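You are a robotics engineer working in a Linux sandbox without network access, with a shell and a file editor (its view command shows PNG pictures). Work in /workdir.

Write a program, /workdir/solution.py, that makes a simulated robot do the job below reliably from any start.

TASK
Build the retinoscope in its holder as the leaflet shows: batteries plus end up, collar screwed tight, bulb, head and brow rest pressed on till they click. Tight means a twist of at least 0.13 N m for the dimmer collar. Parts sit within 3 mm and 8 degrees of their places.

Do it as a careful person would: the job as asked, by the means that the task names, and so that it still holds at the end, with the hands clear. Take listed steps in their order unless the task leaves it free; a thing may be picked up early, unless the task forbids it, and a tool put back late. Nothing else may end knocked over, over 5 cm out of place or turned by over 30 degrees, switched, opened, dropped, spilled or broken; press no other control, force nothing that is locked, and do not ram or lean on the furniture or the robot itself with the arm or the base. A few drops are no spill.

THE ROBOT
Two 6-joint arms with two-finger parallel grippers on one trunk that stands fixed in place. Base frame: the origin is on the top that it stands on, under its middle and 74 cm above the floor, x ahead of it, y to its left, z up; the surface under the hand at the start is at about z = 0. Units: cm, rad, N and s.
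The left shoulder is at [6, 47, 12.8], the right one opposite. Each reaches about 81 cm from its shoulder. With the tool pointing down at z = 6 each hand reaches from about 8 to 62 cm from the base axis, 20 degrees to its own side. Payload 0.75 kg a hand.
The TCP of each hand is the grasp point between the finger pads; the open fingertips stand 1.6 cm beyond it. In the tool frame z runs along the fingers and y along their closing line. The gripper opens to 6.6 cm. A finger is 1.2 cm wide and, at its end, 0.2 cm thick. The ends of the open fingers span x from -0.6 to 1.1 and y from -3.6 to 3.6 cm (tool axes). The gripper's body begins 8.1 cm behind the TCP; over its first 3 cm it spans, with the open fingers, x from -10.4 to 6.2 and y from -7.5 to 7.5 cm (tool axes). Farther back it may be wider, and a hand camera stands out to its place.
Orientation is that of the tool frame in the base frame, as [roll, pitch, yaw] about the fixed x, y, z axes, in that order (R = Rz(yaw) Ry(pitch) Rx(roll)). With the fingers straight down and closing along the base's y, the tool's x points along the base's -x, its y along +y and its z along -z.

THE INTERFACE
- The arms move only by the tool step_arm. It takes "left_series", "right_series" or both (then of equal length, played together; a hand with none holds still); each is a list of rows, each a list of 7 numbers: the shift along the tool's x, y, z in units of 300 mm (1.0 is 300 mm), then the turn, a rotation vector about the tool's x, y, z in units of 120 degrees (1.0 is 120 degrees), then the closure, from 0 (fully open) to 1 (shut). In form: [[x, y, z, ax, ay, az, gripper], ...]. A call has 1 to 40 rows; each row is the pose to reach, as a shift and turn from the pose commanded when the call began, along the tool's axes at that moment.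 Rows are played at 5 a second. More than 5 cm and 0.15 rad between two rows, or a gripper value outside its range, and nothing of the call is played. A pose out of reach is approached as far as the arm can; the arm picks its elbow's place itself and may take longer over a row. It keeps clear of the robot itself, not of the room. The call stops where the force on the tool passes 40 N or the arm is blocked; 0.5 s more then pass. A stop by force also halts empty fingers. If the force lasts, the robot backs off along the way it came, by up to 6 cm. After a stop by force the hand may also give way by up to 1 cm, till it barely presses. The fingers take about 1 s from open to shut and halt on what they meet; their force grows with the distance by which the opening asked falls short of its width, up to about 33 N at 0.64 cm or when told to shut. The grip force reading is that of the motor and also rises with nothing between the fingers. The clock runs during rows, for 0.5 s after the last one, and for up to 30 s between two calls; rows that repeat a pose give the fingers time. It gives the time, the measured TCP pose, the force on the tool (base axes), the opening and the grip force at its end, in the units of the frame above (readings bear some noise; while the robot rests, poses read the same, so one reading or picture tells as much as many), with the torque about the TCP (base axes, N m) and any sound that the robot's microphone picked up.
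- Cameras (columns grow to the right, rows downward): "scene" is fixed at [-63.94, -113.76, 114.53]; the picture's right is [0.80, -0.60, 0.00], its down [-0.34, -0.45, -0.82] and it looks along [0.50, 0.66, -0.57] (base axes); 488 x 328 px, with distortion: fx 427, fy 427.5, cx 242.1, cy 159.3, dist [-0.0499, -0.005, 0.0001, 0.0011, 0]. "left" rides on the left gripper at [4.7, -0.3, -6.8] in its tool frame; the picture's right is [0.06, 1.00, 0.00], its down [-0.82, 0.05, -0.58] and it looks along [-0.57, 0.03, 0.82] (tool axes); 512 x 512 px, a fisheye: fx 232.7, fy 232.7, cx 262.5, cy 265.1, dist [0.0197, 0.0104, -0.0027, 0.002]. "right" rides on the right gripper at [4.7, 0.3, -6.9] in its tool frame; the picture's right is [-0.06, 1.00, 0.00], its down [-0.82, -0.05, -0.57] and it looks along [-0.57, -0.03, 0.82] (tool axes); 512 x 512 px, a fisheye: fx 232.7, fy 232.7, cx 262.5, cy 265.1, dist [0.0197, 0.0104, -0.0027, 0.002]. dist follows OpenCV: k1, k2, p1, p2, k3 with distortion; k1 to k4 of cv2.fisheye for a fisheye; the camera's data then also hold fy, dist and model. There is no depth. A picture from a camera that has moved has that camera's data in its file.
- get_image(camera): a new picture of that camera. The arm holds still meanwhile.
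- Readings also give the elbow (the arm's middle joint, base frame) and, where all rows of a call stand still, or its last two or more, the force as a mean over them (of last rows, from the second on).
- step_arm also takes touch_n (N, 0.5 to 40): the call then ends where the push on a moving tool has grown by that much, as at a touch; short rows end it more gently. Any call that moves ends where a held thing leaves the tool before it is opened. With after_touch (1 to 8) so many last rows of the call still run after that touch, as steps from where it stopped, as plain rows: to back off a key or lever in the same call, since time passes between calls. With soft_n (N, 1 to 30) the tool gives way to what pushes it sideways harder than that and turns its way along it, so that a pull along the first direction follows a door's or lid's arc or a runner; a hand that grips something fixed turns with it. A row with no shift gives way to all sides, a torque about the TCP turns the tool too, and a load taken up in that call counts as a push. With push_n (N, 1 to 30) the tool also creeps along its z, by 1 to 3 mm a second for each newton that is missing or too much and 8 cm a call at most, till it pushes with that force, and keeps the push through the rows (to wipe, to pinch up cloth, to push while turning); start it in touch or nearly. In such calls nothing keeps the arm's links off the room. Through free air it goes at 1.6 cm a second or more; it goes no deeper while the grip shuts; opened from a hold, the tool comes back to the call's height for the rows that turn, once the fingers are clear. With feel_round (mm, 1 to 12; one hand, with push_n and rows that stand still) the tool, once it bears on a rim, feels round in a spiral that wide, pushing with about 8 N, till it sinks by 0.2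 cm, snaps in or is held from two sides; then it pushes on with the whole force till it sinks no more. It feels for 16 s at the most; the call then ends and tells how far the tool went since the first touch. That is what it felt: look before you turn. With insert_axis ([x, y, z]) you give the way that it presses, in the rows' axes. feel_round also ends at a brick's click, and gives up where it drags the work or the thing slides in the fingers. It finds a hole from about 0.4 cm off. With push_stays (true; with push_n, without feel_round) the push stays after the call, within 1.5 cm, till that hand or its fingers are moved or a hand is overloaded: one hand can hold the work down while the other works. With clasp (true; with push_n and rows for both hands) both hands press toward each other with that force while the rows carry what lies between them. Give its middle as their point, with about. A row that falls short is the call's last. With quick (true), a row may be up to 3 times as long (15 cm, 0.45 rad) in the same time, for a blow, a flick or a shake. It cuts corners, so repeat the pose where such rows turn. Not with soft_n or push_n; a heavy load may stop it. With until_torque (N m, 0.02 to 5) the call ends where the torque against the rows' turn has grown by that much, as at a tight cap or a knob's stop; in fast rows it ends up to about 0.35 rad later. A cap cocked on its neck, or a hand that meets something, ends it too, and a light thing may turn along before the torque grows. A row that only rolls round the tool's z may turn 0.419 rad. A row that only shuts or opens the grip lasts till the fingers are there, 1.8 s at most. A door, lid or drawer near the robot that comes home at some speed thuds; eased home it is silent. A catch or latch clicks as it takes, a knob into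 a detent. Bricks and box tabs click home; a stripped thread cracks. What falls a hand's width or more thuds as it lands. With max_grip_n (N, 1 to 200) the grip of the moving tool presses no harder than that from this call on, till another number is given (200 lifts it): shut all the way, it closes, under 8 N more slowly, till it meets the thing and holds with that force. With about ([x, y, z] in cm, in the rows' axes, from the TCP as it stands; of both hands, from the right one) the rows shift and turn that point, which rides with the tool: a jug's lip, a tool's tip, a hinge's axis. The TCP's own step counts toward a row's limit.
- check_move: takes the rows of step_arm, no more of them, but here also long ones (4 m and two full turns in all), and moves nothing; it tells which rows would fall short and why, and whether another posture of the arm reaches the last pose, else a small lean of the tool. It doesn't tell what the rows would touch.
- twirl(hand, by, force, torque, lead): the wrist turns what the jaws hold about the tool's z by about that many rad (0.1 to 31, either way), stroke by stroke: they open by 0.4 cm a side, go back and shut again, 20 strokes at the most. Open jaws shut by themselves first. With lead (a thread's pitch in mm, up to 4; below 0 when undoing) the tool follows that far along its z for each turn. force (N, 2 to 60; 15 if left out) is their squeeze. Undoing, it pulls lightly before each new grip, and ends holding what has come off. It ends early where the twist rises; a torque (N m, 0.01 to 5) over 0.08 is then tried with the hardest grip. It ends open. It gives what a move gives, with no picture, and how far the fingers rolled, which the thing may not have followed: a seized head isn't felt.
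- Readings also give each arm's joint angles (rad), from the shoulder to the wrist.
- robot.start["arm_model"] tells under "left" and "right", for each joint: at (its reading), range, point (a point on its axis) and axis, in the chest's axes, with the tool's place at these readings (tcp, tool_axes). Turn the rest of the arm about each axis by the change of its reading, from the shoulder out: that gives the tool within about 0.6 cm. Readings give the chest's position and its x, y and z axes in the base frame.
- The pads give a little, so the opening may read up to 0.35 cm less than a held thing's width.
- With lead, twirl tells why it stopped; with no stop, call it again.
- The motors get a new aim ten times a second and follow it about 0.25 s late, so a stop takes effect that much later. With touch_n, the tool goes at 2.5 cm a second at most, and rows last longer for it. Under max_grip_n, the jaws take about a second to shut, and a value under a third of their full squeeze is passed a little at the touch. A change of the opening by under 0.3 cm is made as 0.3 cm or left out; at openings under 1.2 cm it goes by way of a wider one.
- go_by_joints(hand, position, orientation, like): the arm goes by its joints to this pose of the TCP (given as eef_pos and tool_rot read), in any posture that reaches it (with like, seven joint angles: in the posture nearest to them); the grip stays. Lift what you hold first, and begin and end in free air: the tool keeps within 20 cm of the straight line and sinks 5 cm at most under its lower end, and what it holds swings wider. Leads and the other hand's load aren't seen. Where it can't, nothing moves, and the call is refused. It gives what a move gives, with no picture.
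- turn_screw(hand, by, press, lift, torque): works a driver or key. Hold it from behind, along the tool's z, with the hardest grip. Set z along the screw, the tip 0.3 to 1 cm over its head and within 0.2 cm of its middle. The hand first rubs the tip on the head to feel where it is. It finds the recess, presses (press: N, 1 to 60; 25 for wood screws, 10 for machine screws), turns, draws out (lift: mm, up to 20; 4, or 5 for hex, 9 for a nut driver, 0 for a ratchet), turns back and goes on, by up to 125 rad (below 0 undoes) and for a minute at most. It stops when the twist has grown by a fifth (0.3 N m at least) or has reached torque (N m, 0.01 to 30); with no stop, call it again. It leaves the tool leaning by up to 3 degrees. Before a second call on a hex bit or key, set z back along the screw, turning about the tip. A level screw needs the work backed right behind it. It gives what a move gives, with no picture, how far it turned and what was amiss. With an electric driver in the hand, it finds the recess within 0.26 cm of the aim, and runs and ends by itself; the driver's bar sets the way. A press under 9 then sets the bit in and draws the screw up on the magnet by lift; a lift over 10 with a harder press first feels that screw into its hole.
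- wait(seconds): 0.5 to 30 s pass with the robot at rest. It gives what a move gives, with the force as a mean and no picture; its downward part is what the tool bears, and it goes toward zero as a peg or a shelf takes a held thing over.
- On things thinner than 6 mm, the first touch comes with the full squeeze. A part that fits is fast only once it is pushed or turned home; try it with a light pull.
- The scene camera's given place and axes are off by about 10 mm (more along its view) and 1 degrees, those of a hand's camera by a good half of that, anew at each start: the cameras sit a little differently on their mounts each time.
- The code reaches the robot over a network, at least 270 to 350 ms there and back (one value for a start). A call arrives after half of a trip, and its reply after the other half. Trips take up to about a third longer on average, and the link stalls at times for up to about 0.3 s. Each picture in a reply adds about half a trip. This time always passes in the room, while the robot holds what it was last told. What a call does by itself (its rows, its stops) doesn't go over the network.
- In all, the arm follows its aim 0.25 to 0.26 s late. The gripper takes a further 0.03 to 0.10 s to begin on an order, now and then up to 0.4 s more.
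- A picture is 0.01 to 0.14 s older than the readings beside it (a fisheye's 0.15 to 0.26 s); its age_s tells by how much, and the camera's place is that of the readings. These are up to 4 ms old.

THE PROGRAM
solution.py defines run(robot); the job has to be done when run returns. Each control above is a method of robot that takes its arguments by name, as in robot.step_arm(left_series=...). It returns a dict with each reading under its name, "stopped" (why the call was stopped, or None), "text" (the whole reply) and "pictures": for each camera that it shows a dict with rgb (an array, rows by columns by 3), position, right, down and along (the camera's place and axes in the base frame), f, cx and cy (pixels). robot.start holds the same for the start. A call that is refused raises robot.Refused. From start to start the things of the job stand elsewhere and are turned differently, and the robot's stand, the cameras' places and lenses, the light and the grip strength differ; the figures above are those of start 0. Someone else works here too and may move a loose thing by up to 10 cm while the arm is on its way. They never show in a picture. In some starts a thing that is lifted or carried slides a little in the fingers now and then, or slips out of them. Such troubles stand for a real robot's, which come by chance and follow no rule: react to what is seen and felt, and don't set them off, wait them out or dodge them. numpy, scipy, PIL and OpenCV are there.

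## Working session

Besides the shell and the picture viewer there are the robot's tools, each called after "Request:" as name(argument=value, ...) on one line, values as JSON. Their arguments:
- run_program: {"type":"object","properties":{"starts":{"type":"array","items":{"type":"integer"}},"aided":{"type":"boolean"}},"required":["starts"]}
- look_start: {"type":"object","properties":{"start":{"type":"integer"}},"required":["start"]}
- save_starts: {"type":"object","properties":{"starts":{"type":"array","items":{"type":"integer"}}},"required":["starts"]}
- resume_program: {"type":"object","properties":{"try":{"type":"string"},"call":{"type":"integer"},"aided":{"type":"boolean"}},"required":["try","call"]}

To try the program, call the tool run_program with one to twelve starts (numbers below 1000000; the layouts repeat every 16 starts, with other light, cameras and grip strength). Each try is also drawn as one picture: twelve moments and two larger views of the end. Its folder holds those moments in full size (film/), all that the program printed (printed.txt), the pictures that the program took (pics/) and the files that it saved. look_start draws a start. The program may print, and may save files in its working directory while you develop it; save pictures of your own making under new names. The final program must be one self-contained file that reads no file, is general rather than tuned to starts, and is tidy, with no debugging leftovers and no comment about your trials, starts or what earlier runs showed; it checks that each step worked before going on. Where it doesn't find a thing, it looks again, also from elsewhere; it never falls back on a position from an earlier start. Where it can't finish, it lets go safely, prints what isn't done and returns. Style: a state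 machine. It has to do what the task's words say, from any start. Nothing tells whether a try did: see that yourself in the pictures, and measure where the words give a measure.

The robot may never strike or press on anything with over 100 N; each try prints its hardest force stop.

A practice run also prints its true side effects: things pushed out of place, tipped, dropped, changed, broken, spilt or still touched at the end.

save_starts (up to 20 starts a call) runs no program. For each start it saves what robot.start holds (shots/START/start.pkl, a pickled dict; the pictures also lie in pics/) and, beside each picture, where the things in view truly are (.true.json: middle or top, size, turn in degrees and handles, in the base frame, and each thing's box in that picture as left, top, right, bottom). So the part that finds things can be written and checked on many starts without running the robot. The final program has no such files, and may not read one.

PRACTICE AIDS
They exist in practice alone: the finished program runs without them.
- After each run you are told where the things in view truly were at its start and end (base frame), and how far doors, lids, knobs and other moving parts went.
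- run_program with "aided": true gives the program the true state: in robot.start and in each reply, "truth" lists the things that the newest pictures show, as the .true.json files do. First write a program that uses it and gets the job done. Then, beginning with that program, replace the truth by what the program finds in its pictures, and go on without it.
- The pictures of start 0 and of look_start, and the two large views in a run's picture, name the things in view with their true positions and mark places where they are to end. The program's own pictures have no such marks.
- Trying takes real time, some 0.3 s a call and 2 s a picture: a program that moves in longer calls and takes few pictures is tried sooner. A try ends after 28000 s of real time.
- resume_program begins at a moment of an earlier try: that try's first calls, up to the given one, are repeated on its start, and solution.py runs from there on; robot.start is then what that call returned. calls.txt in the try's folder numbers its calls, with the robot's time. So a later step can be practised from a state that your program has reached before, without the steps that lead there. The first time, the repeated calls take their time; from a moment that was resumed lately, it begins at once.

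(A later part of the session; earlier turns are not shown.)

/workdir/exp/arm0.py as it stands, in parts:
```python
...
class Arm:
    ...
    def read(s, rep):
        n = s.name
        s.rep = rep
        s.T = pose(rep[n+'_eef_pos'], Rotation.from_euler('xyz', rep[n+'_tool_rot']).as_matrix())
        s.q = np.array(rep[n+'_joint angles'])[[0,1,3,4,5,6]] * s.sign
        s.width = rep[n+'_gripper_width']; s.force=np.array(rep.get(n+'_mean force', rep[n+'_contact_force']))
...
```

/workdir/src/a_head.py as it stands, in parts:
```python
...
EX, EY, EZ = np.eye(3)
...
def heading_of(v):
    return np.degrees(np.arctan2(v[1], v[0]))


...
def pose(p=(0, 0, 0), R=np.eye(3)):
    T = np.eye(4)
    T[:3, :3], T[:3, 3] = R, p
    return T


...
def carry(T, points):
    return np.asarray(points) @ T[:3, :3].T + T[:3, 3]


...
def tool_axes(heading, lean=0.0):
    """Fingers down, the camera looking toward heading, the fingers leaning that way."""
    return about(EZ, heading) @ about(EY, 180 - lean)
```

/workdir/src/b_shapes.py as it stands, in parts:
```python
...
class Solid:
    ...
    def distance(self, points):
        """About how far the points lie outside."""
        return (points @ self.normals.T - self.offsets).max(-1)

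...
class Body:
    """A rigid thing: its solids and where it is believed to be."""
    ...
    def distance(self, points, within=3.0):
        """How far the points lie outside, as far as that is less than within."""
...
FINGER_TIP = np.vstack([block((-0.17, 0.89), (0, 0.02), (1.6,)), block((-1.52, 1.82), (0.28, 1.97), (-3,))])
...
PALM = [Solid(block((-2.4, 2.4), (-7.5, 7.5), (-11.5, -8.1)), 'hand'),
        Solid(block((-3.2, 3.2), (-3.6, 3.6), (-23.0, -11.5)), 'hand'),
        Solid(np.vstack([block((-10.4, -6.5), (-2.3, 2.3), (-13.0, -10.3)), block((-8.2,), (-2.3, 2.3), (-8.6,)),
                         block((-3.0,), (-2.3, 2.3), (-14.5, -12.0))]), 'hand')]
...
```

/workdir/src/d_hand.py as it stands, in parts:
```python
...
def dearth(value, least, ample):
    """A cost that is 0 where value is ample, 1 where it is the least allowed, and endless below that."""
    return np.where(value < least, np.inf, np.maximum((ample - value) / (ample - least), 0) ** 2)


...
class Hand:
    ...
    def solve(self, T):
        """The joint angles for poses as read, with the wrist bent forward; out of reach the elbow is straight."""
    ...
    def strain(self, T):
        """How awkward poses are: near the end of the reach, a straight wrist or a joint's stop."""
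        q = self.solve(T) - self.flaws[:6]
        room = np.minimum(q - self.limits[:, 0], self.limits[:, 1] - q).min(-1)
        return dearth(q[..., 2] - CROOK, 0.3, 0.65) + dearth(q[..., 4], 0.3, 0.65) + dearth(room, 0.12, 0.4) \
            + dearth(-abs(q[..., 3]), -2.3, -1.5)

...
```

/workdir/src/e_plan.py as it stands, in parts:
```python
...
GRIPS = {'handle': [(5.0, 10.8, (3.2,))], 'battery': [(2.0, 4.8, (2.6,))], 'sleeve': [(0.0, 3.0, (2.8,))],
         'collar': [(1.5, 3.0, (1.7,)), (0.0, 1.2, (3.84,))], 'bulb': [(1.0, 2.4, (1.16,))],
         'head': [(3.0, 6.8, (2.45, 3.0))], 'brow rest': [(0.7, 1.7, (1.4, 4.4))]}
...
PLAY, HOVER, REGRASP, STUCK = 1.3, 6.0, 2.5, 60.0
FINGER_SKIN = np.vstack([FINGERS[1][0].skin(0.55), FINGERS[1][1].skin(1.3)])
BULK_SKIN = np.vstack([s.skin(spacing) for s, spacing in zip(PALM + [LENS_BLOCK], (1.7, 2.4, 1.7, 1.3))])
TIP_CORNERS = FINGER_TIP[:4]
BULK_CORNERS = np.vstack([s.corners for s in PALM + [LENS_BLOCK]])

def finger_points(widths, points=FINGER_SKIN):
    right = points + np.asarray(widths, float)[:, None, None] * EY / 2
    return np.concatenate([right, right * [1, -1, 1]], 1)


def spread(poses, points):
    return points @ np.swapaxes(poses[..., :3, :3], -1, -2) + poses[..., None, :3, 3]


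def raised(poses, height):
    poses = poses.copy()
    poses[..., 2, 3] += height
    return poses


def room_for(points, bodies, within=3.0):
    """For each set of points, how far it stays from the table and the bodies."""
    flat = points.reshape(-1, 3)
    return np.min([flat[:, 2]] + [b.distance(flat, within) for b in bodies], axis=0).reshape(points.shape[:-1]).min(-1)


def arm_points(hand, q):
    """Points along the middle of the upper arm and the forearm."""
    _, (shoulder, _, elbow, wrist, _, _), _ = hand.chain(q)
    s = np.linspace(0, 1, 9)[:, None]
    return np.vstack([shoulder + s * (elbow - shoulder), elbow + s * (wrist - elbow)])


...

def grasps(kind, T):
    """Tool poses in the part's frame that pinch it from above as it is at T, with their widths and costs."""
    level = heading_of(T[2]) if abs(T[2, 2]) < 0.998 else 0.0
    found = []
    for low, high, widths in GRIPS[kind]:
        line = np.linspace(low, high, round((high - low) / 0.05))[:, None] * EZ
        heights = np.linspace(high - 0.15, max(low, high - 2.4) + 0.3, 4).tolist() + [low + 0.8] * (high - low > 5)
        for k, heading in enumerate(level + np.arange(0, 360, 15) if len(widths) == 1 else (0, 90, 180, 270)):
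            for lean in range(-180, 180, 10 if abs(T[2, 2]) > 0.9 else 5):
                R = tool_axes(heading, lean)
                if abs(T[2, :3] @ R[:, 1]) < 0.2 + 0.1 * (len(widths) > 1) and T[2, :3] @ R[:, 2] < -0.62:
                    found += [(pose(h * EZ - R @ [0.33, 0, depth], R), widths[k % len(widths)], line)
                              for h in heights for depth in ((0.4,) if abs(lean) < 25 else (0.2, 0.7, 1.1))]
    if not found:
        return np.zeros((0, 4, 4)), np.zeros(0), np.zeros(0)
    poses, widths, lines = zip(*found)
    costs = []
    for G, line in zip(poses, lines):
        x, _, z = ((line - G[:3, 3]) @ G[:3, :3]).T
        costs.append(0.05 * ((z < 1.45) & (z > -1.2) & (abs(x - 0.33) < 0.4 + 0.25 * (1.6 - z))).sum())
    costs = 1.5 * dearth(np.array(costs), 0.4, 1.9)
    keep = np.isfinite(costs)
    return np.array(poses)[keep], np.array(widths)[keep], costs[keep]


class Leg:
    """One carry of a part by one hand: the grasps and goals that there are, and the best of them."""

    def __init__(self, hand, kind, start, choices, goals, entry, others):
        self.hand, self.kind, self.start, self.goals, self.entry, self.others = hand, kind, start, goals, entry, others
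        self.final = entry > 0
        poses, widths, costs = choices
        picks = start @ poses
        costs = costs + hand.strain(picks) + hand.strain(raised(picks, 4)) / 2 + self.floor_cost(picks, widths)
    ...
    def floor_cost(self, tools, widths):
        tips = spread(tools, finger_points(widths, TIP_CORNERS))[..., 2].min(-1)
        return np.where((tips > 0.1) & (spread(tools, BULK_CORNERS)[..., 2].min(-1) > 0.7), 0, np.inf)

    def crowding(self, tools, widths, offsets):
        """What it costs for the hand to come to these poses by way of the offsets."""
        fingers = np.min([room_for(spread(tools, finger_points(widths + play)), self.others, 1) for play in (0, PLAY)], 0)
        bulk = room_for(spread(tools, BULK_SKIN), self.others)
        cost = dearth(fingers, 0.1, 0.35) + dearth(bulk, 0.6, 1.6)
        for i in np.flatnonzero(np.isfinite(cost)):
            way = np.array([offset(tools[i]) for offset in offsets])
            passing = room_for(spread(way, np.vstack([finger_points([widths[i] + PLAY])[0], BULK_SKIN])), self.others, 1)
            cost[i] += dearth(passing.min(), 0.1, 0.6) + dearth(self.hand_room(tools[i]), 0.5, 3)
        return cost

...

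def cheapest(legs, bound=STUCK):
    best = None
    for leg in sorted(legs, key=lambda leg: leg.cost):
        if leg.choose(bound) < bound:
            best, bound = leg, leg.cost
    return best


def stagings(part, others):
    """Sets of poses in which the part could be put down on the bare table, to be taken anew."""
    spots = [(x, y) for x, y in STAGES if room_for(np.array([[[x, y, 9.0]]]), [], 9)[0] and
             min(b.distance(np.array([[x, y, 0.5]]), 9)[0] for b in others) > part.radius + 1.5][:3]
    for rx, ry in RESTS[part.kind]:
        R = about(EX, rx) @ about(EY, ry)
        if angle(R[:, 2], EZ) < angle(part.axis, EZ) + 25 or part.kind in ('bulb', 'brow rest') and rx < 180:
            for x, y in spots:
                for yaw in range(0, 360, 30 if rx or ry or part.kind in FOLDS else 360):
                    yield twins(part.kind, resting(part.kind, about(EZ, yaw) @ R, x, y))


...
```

```bash
cd /workdir; python3 - <<'E'
p='src/e_plan.py'; s=open(p).read()
a=s.index("def grasps("); b=s.index("class Leg:")
s=s[:a]+'''def grasps(kind, T):
    """Tool poses in the part's frame that pinch it from above as it is at T, with their widths and costs."""
    upright = abs(T[2, 2]) > 0.9
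    level = heading_of(T[2]) if abs(T[2, 2]) < 0.998 else 0.0
    poses, spans, costs = [np.zeros((0, 4, 4))], [], []
    for low, high, widths in GRIPS[kind]:
        heights = np.r_[np.linspace(high - 0.2, max(low + 0.3, high - 2.1), 4), [low + 0.8] * (high - low > 5)]
        depths = (0.3, 0.75, 1.1) if upright else (0.3, 0.7, 1.0, 1.15, 1.28, 1.4)
        height, depth = (a.reshape(-1, 1) for a in np.meshgrid(heights, depths))
        line = np.arange(low, high, 0.05)[:, None] * EZ
        for k, heading in enumerate(level + np.arange(0, 360, 15) if len(widths) == 1 else (0, 90, 180, 270)):
            for lean in range(-180, 180, 10 if upright else 5):
                R = tool_axes(heading, lean)
                if abs(T[2, :3] @ R[:, 1]) < (0.15 if len(widths) == 1 else 0.4) and T[2, :3] @ R[:, 2] < -0.62:
                    places = height * EZ - 0.33 * R[:, 0] - depth * R[:, 2]
                    x, _, z = np.moveaxis((line - places[:, None]) @ R, -1, 0)
                    contact = 0.05 * ((z < 1.55) & (z > -1.0) & (abs(x - 0.33) < 0.48 + 0.25 * (1.6 - z))).sum(1)
                    poses.append(np.array([pose(p, R) for p in places]))
                    spans += [widths[k % len(widths)]] * len(places)
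                    costs += list(1.5 * dearth(contact, 0.5, 1.9) + 0.2 * depth[:, 0])
    keep = np.isfinite(costs)
    return np.concatenate(poses)[keep], np.array(spans)[keep], np.array(costs)[keep]


'''+s[b:]
s=s.replace("(tips > 0.1)","(tips > 0.05)").replace("dearth(fingers, 0.1, 0.35)","dearth(fingers, 0.05, 0.3)")
open(p,'w').write(s)
E
(timeout 280 python3 dev/tp.py 0 1 2 3 4 5 6 7 > tmp/p1.txt & timeout 280 python3 dev/tp.py 8 9 10 11 12 13 14 15 > tmp/p2.txt; wait); cat tmp/p1.txt tmp/p2.txt | grep -v 'tilt   0  [0-2]\.[0-9]s . .\{20\} c[01]\..$' | awk '/^--/{n=$2;next}{print n,$0}' | tr -s ' '
```

```text
0 handle tilt 86 0.2s l 65/-51-> -40/ 35 c1.4
0 battery tilt 0 0.2s r 74/ 9-> 54/ 9 c0.1
0 battery tilt 0 0.2s r 68/ 9-> 54/ 9 c0.1
0 collar tilt 0 2.4s l -56/ 49-> -5/ 49 c3.3
0 bulb tilt 90 1.4s r 179/-30-> 39/ 59 c4.3
0 sleeve tilt 89 0.5s r -173/-45-> 39/ 44 c1.8
0 head tilt 90 6.3s r 101/-30-> 119/ 60 c3.0 THEN tilt 0 l 29/ 0->-170/ 0 c0.1
0 brow rest tilt 89 1.9s r 104/ 0->-150/ 0 c0.9 THEN tilt 89 l -150/ 45-> 99/-45 c3.8
1 handle tilt 0 0.2s r 21/ 9-> 45/ 9 c0.1
1 battery tilt 0 0.5s r -35/ 19-> 60/ 19 c0.4
1 battery tilt 94 4.5s r 86/ 4-> 119/ 0 c0.3 THEN tilt 89 r 119/ 50->-134/-39 c1.9
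1 collar tilt 17 0.6s r -129/ -7-> 78/ 9 c0.6
1 bulb tilt 90 3.7s r 174/ 0-> -60/ 0 c0.7 THEN tilt 89 r -60/-29-> 45/ 59 c4.3
1 sleeve tilt 0 0.2s r 23/ 19-> 75/ 19 c0.4
1 head tilt 89 2.9s r 156/ 49-> -60/-39 c1.7 THEN tilt 0 l 29/ 0->-149/ 0 c0.1
1 brow rest tilt 90 0.2s r 137/-35-> 120/ 54 c3.0
2 handle tilt 0 0.2s r -32/ 9-> 75/ 9 c0.1
2 battery tilt 0 0.2s r 174/ 19-> 75/ 19 c0.4
2 battery tilt 0 0.2s r -158/ 19-> 75/ 19 c0.4
2 collar tilt 0 2.6s l -62/ 29-> 15/ 29 c1.4
2 bulb tilt 0 45.0s NONE
2 sleeve tilt 0 0.4s l -77/ 9-> 30/ 9 c0.2
2 head tilt 90 2.9s r -161/ 50-> 179/-39 c2.3 THEN tilt 0 l 0/ 0-> -14/ 0 c0.1
2 brow rest tilt 88 2.1s r 90/ -1-> 0/ 0 c0.9 THEN tilt 89 l 179/-39-> -14/ 49 c3.0
3 handle tilt 0 0.2s r -60/ 0->-130/ 0 c0.1
3 battery tilt 0 0.7s r -154/ 0-> 169/ 0 c0.1
3 battery tilt 0 0.7s r -169/ 0-> 169/ 0 c0.1
3 collar tilt 0 2.1s r 0/ 0-> 169/ 0 c0.5
3 bulb tilt 88 3.5s r 136/ -1-> 119/ 0 c0.7 THEN tilt 89 r -60/-29-> 49/ 59 c4.3
3 sleeve tilt 0 0.7s r 104/ 0-> 169/ 0 c0.1
3 head tilt 0 0.1s r 0/ 0-> 109/ 0 c0.1
3 brow rest tilt 0 0.1s r 0/ 9-> 109/ 9 c0.9
4 handle tilt 0 0.3s r -164/ 0->-179/ 0 c0.1
4 battery tilt 93 0.5s r -177/-43-> 45/ 49 c2.1
4 battery tilt 0 0.4s r -70/ 9-> 75/ 9 c0.2
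4 collar tilt 0 2.8s l -75/ 20-> 15/ 19 c1.1
4 bulb tilt 0 38.0s NONE
4 sleeve tilt 0 0.3s l 30/ 0->-119/ 0 c0.1
4 head tilt 2 0.1s r 90/ 18-> 45/ 19 c0.4
4 brow rest tilt 89 2.9s r 156/ 0-> 59/ 0 c0.9 THEN tilt 89 l 59/-39->-134/ 50 c3.0
5 handle tilt 0 0.3s r 30/ 9-> 59/ 9 c0.1
5 battery tilt 0 0.3s r 105/ 9-> 74/ 9 c0.2
5 battery tilt 0 0.3s r -137/ 9-> 74/ 9 c0.2
5 collar tilt 0 2.9s l -75/ 19-> 14/ 19 c1.1
5 bulb tilt 91 10.4s l -156/ 26-> 164/-64 c5.3
5 sleeve tilt 0 0.3s l 29/ 0->-165/ 0 c0.1
5 head tilt 101 0.1s r -137/-46-> 29/ 54 c2.4
5 brow rest tilt 0 0.1s r 102/-20->-150/-19 c1.7
6 handle tilt 90 0.4s l -5/ 45->-153/-44 c2.1
6 battery tilt 0 0.4s l -101/ 19-> 16/ 19 c0.4
6 battery tilt 0 0.3s r -65/ 19-> 76/ 19 c0.6
6 collar tilt 0 2.5s l -74/ 20-> 16/ 19 c1.1
6 bulb tilt 91 4.3s r -44/ 21-> -58/-69 c6.2
6 sleeve tilt 0 0.3s l 30/ 0-> -88/ 0 c0.1
6 head tilt 0 0.1s r 91/ 29-> 76/ 29 c0.9
6 brow rest tilt 0 0.1s l -89/ 29->-103/ 30 c2.5
7 handle tilt 79 0.2s l 88/-24->-107/ 55 c2.0
7 battery tilt 0 0.4s r 136/ 19-> 53/ 19 c0.4
7 battery tilt 0 0.4s r -65/ 19-> 53/ 19 c0.4
7 collar tilt 0 2.3s l -61/ 29-> -6/ 29 c1.4
7 bulb tilt 90 14.5s NONE
7 sleeve tilt 89 0.4s r -173/-45-> 8/ 44 c1.8
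7 head tilt 0 0.1s r -179/-19-> -66/-20 c0.7
7 brow rest tilt 90 1.7s r -163/ 0-> 179/ 0 c0.9 THEN tilt 89 l 179/-39-> -66/ 49 c3.4
8 handle tilt 90 0.1s l -113/ 50->-178/-39 c1.8
8 battery tilt 0 0.4s r -164/ 9-> 71/ 9 c0.2
8 battery tilt 93 0.3s r -90/-23-> 131/ 69 c3.9
8 collar tilt 0 3.6s l -77/ 10-> 26/ 9 c0.9
8 bulb tilt 90 1.4s r -107/-20-> 116/ 69 c4.7
8 sleeve tilt 0 0.3s l -55/ 0->-108/ 0 c0.1
8 head tilt 91 1.8s r 74/-46-> 119/ 45 c2.1 THEN tilt 0 r 29/ 20-> 71/ 19 c0.4
8 brow rest tilt 89 0.3s NONE
9 handle tilt 0 0.2s l -59/ 9-> 20/ 9 c0.1
9 battery tilt 0 0.2s l -74/ 20-> 20/ 19 c0.4
9 battery tilt 0 0.2s l -128/ 19-> 20/ 19 c0.4
9 collar tilt 21 0.6s r -177/ 8-> 46/ 29 c1.2
9 bulb tilt 0 41.9s NONE
9 sleeve tilt 0 0.3s l 29/ 0->-144/ 0 c0.1
9 head tilt 91 0.1s l -86/ 36-> 140/-54 c2.7
9 brow rest tilt 178 1.7s NONE
10 handle tilt 0 0.3s r 60/ 0-> 174/ 0 c0.1
10 battery tilt 0 0.3s r 54/ 9-> 39/ 9 c0.1
10 battery tilt 0 0.3s r -169/ 9-> 39/ 9 c0.1
10 collar tilt 0 3.1s l -75/ 20-> 9/ 19 c1.1
10 bulb tilt 91 5.1s l -152/ 21-> 159/-69 c5.8
10 sleeve tilt 0 0.3s l 30/ 0->-140/ 0 c0.1
10 head tilt 0 0.1s r 90/ 9-> 84/ 9 c0.2
10 brow rest tilt 89 0.3s NONE
11 handle tilt 0 0.2s l -46/ 9-> 45/ 9 c0.1
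11 battery tilt 0 0.2s r 21/ 19-> 75/ 19 c0.4
11 battery tilt 93 0.4s r 179/-43-> 105/ 49 c2.1
11 collar tilt 0 3.1s l -83/ 10-> 30/ 9 c0.9
11 bulb tilt 90 17.4s NONE
11 sleeve tilt 0 0.3s l 177/ 0->-104/ 0 c0.1
11 head tilt 0 0.1s r -1/ 29-> 30/ 29 c0.9
11 brow rest tilt 108 1.9s r -61/-13-> 149/ 5 c1.0 THEN tilt 89 l 149/-39->-149/ 50 c3.5
12 handle tilt 0 0.2s r 36/ 0->-137/ 0 c0.1
12 battery tilt 0 0.6s r -10/ 0-> 177/ 0 c0.1
12 battery tilt 0 0.6s r -47/ 0-> 177/ 0 c0.1
12 collar tilt 0 2.0s r -85/ 0-> 177/ 0 c0.5
12 bulb tilt 97 5.2s r 40/ -2-> 119/ -9 c1.1 THEN tilt 89 r -60/-29-> 42/ 59 c4.3
12 sleeve tilt 0 0.6s r 33/ 0-> 177/ 0 c0.1
12 head tilt 0 0.1s r 5/ 0-> 132/ 0 c0.1
12 brow rest tilt 89 0.1s r 179/-44-> 132/ 44 c2.9
13 handle tilt 0 0.3s r 15/ 0-> -26/ 0 c0.1
13 battery tilt 0 0.2s r 105/ 9-> 63/ 9 c0.1
13 battery tilt 0 0.2s r 161/ 9-> 63/ 9 c0.1
13 collar tilt 0 3.1s l -74/ 20-> 18/ 19 c1.1
13 bulb tilt 89 1.5s r -6/-29-> 33/ 59 c4.2
13 sleeve tilt 0 0.3s l 30/ 0->-116/ 0 c0.1
13 head tilt 88 2.4s r -76/-23-> 0/ 65 c4.1 THEN tilt 0 r 89/ 20-> 48/ 19 c0.4
13 brow rest tilt 91 0.1s l -93/ 31-> 138/-60 c3.8
14 handle tilt 0 0.2s r 1/ 9-> 65/ 9 c0.1
14 battery tilt 0 0.4s r 121/ 19-> 65/ 19 c0.4
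14 battery tilt 0 0.4s l -57/ 9-> 20/ 9 c0.1
14 collar tilt 0 2.9s l -76/ 20-> 20/ 19 c1.0
14 bulb tilt 90 3.6s r -103/ 20-> -54/-69 c5.5
14 sleeve tilt 0 0.3s l 16/ 0->-114/ 0 c0.1
14 head tilt 0 0.1s r 92/-20-> -84/-19 c0.6
14 brow rest tilt 0 0.1s r 91/-20-> -84/-19 c2.3
15 handle tilt 0 0.2s l -47/ 10-> 56/ 9 c0.1
15 battery tilt 0 0.4s l -77/ 20-> 11/ 19 c0.4
15 battery tilt 0 0.2s l 63/-10->-123/ -9 c0.3
15 collar tilt 0 2.4s l -77/ 30-> 11/ 29 c1.4
15 bulb tilt 90 3.1s r 72/ 0-> -60/ 0 c0.7 THEN tilt 89 r -60/-29-> 41/ 59 c4.3
15 sleeve tilt 0 0.2s r -67/ 19-> 71/ 19 c0.5
15 head tilt 90 0.1s r 74/-45-> 41/ 44 c1.9
15 brow rest tilt 90 0.5s r -72/-20-> 41/ 69 c4.3
```

```bash
cd /workdir; python3 - <<'E'
p='src/e_plan.py'; s=open(p).read()
a=s.index("class Leg:"); b=s.index("def cheapest(")
s=s[:a]+'''class Leg:
    """One carry of a part by one hand: the grasps and goals that there are, and the best of them."""

    def __init__(self, hand, kind, start, choices, goals, entry, others):
        self.hand, self.kind, self.start, self.goals, self.others = hand, kind, start, goals, others
        self.final = entry > 0
        poses, widths, costs = choices
        picks = start @ poses
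        costs = costs + hand.strain(picks) + hand.strain(raised(picks, 4)) / 2 + 1.5 * (1 + picks[:, 2, 2])
        keep = np.isfinite(costs + hand.strain(picks @ pose([0, 0, -HOVER]))) & above_table(picks, widths)
        self.poses, self.widths = poses[keep], widths[keep]
        places = goals @ self.poses[:, None]
        self.costs = costs[keep, None] + hand.strain(places) + hand.strain(raised(places, entry + 2.5)) / 2
        self.costs += 4 * (1 + places[..., 2, 2]) + 0.6 * self.final * dearth(-places[..., 2, 0], -1.1, 0.3)
        self.costs[(abs(places[..., 2, 1]) > 0.2) | (places[..., 2, 2] > -0.3)] = np.inf
        self.cost = self.costs.min(initial=np.inf)

    def ends(self, grasps, goals):
        return np.concatenate([self.start @ self.poses[grasps], self.goals[goals] @ self.poses[grasps]])

    def tip_cost(self, grasps, goals):
        """What it costs that the fingertips come close to the part's own steps or to other things."""
        widths, tools = self.widths[grasps], self.ends(grasps, goals)
        own = spread(self.poses[grasps], finger_points(widths + 0.5, TIP_SKIN))
        own = Body(self.kind, pose()).distance(own.reshape(-1, 3), 0.3).reshape(len(grasps), -1).min(1)
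        points = np.concatenate([finger_points(widths + play, TIP_SKIN) for play in (0, PLAY)], 1)
        room = room_for(spread(tools, np.tile(points, (2, 1, 1))), self.others, 0.3).reshape(2, -1)
        return dearth(own, 0.1, 0.24) + dearth(room[0], 0.05, 0.3), dearth(room[1], 0.05, 0.3)

    def hand_cost(self, grasps, goals):
        """What it costs that the rest of the hand and the arm come close to things, at the two ends and near them."""
        costs = []
        for tool, backs in zip(self.ends(grasps, goals), ((1.5, 3.5, HOVER), ())):
            fingers, arm = finger_points(self.widths[grasps] + PLAY)[0], arm_points(self.hand, self.hand.solve(tool))
            way = np.array([raised(tool, 1.5), raised(tool, 4)] + [tool @ pose([0, 0, -back]) for back in backs])
            own = np.linalg.norm(carry(tool, PALM[2].corners)[:, None] - arm[9:], axis=-1).min()
            costs.append(dearth(room_for(carry(tool, fingers[fingers[:, 2] < -0.5]), self.others, 0.6), 0.15, 0.6)
                         + dearth(room_for(carry(tool, BULK_SKIN), self.others, 1.6), 0.6, 1.6)
                         + dearth(room_for(spread(way, np.vstack([fingers, BULK_SKIN])), self.others, 0.6).min(), 0.1, 0.6)
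                         + dearth(min(own, room_for(arm[3:], self.others, 7)), 4, 6))
        return costs

    def choose(self, bound):
        """Try the cheapest grasps against the things around, till the best one is known or costs more than bound."""
        picked, placed = np.zeros(len(self.costs), int), np.zeros(self.costs.shape, int)
        for _ in range(120):
            if not self.cost < bound:
                break
            goals = self.costs.argmin(1)
            best = self.costs[np.arange(len(goals)), goals]
            order = np.argsort(best)[:(best < bound).sum()]
            level = placed[order, goals[order]]
            if level[0] == 2:
                self.grasp, self.width, self.goal = self.poses[order[0]], self.widths[order[0]], self.goals[goals[order[0]]]
                return self.cost
            batch, test = (order[:1], self.hand_cost) if level[0] else (order[level == 0][:250], self.tip_cost)
            at_start, at_goal = test(batch, goals[batch])
            self.costs[batch] += np.where(picked[batch] <= level[0], at_start, 0)[:, None]
            self.costs[batch, goals[batch]] += at_goal
            picked[batch], placed[batch, goals[batch]] = np.maximum(picked[batch], level[0] + 1), level[0] + 1
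            if level[0] and not np.isfinite(at_start):
                self.costs[(abs(self.poses - self.poses[batch]).max((1, 2)) < 0.5)
                           & (abs(self.poses - self.poses[batch])[:, :3, :3].max((1, 2)) < 0.01)] = np.inf
            elif not level[0]:
                self.costs[batch[np.isinf(at_goal)]] = np.inf
                self.costs[batch] += np.where(placed[batch] == 0, at_goal[:, None], 0)
                placed[batch] = np.maximum(placed[batch], 1)
            self.cost = self.costs.min()
        return np.inf


'''+s[b:]
s=s.replace("TIP_CORNERS = FINGER_TIP[:4]\n","TIP_SKIN = FINGER_SKIN[FINGER_SKIN[:, 2] > -0.5]\n")
s=s.replace('''def arm_points(''','''def above_table(tools, widths):
    tips = spread(tools, finger_points(widths, FINGER_TIP[:4]))
    return (tips[..., 2].min(-1) > 0.05) & (spread(tools, BULK_CORNERS)[..., 2].min(-1) > 0.6)


def arm_points(''')
s=s.replace("if room_for(np.array([[[x, y, 9.0]]]), [], 9)[0] and\n             min(","if\n             min(")
open(p,'w').write(s)
E
cat > dev/tpall.sh <<'E'
(timeout 280 python3 dev/tp.py 0 1 2 3 4 5 6 7 > tmp/p1.txt & timeout 280 python3 dev/tp.py 8 9 10 11 12 13 14 15 > tmp/p2.txt; wait); cat tmp/p1.txt tmp/p2.txt | awk '/^--/{n=$2;next}{print n,$0}' | tr -s ' ' > tmp/p.txt
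E
sh dev/tpall.sh; grep -E 'NONE|stuck|bulb|^0 | [1-9][0-9]\.[0-9]s' tmp/p.txt
```

```text
0 handle tilt 86 0.2s l 65/-51-> 19/ 34 c1.4
0 battery tilt 0 0.2s r 74/ 9-> 54/ 9 c0.1
0 battery tilt 0 0.2s r 68/ 9-> 54/ 9 c0.1
0 collar tilt 0 1.5s l -56/ 49-> 9/ 49 c3.3
0 bulb tilt 90 1.0s r 179/-30-> 39/ 59 c4.3
0 sleeve tilt 89 0.1s r -173/-45-> 39/ 44 c1.8
0 head tilt 90 10.2s r 101/-30-> 119/ 60 c3.0 THEN tilt 0 l 29/ 0->-170/ 0 c0.1
0 brow rest tilt 89 2.1s r 104/ 0->-150/ 0 c0.9 THEN tilt 89 l -150/ 45-> 99/-45 c3.8
1 bulb tilt 90 1.7s r -5/ 0-> 119/ 0 c0.7 THEN tilt 89 r -60/-29-> 45/ 59 c4.3
2 bulb tilt 0 0.6s l -153/ 10-> 30/ 9 c1.5
3 bulb tilt 88 1.9s r 136/ -1-> 119/ 0 c0.7 THEN tilt 89 r -60/-29-> 49/ 59 c4.3
4 bulb tilt 0 0.5s l 164/ 0->-119/ 0 c1.4
5 bulb tilt 91 2.4s l -156/ 21-> 164/-69 c5.5
6 bulb tilt 91 1.8s r -44/ 21-> -58/-69 c5.9
7 bulb tilt 90 3.5s NONE
8 bulb tilt 90 1.0s r -107/-20-> 116/ 69 c4.7
8 brow rest tilt 89 0.3s NONE
9 bulb tilt 0 0.5s l 164/ 0->-144/ 0 c1.4
9 brow rest tilt 178 1.0s NONE
10 bulb tilt 91 1.9s r 27/ -1-> 149/ 0 c0.9 THEN tilt 89 r 149/-29-> 39/ 59 c4.3
10 brow rest tilt 89 0.3s NONE
11 bulb tilt 90 4.1s NONE
12 bulb tilt 97 3.1s r 40/ -7-> 119/-14 c1.3 THEN tilt 89 r -60/-19-> 27/ 69 c4.4
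13 bulb tilt 89 1.0s r -6/-29-> 33/ 59 c4.2
14 bulb tilt 90 1.5s l -103/ 20-> 170/-69 c5.4
15 bulb tilt 90 1.4s r 72/ 0-> -60/ 0 c0.8 THEN tilt 89 r -60/-29-> 41/ 59 c4.3
```

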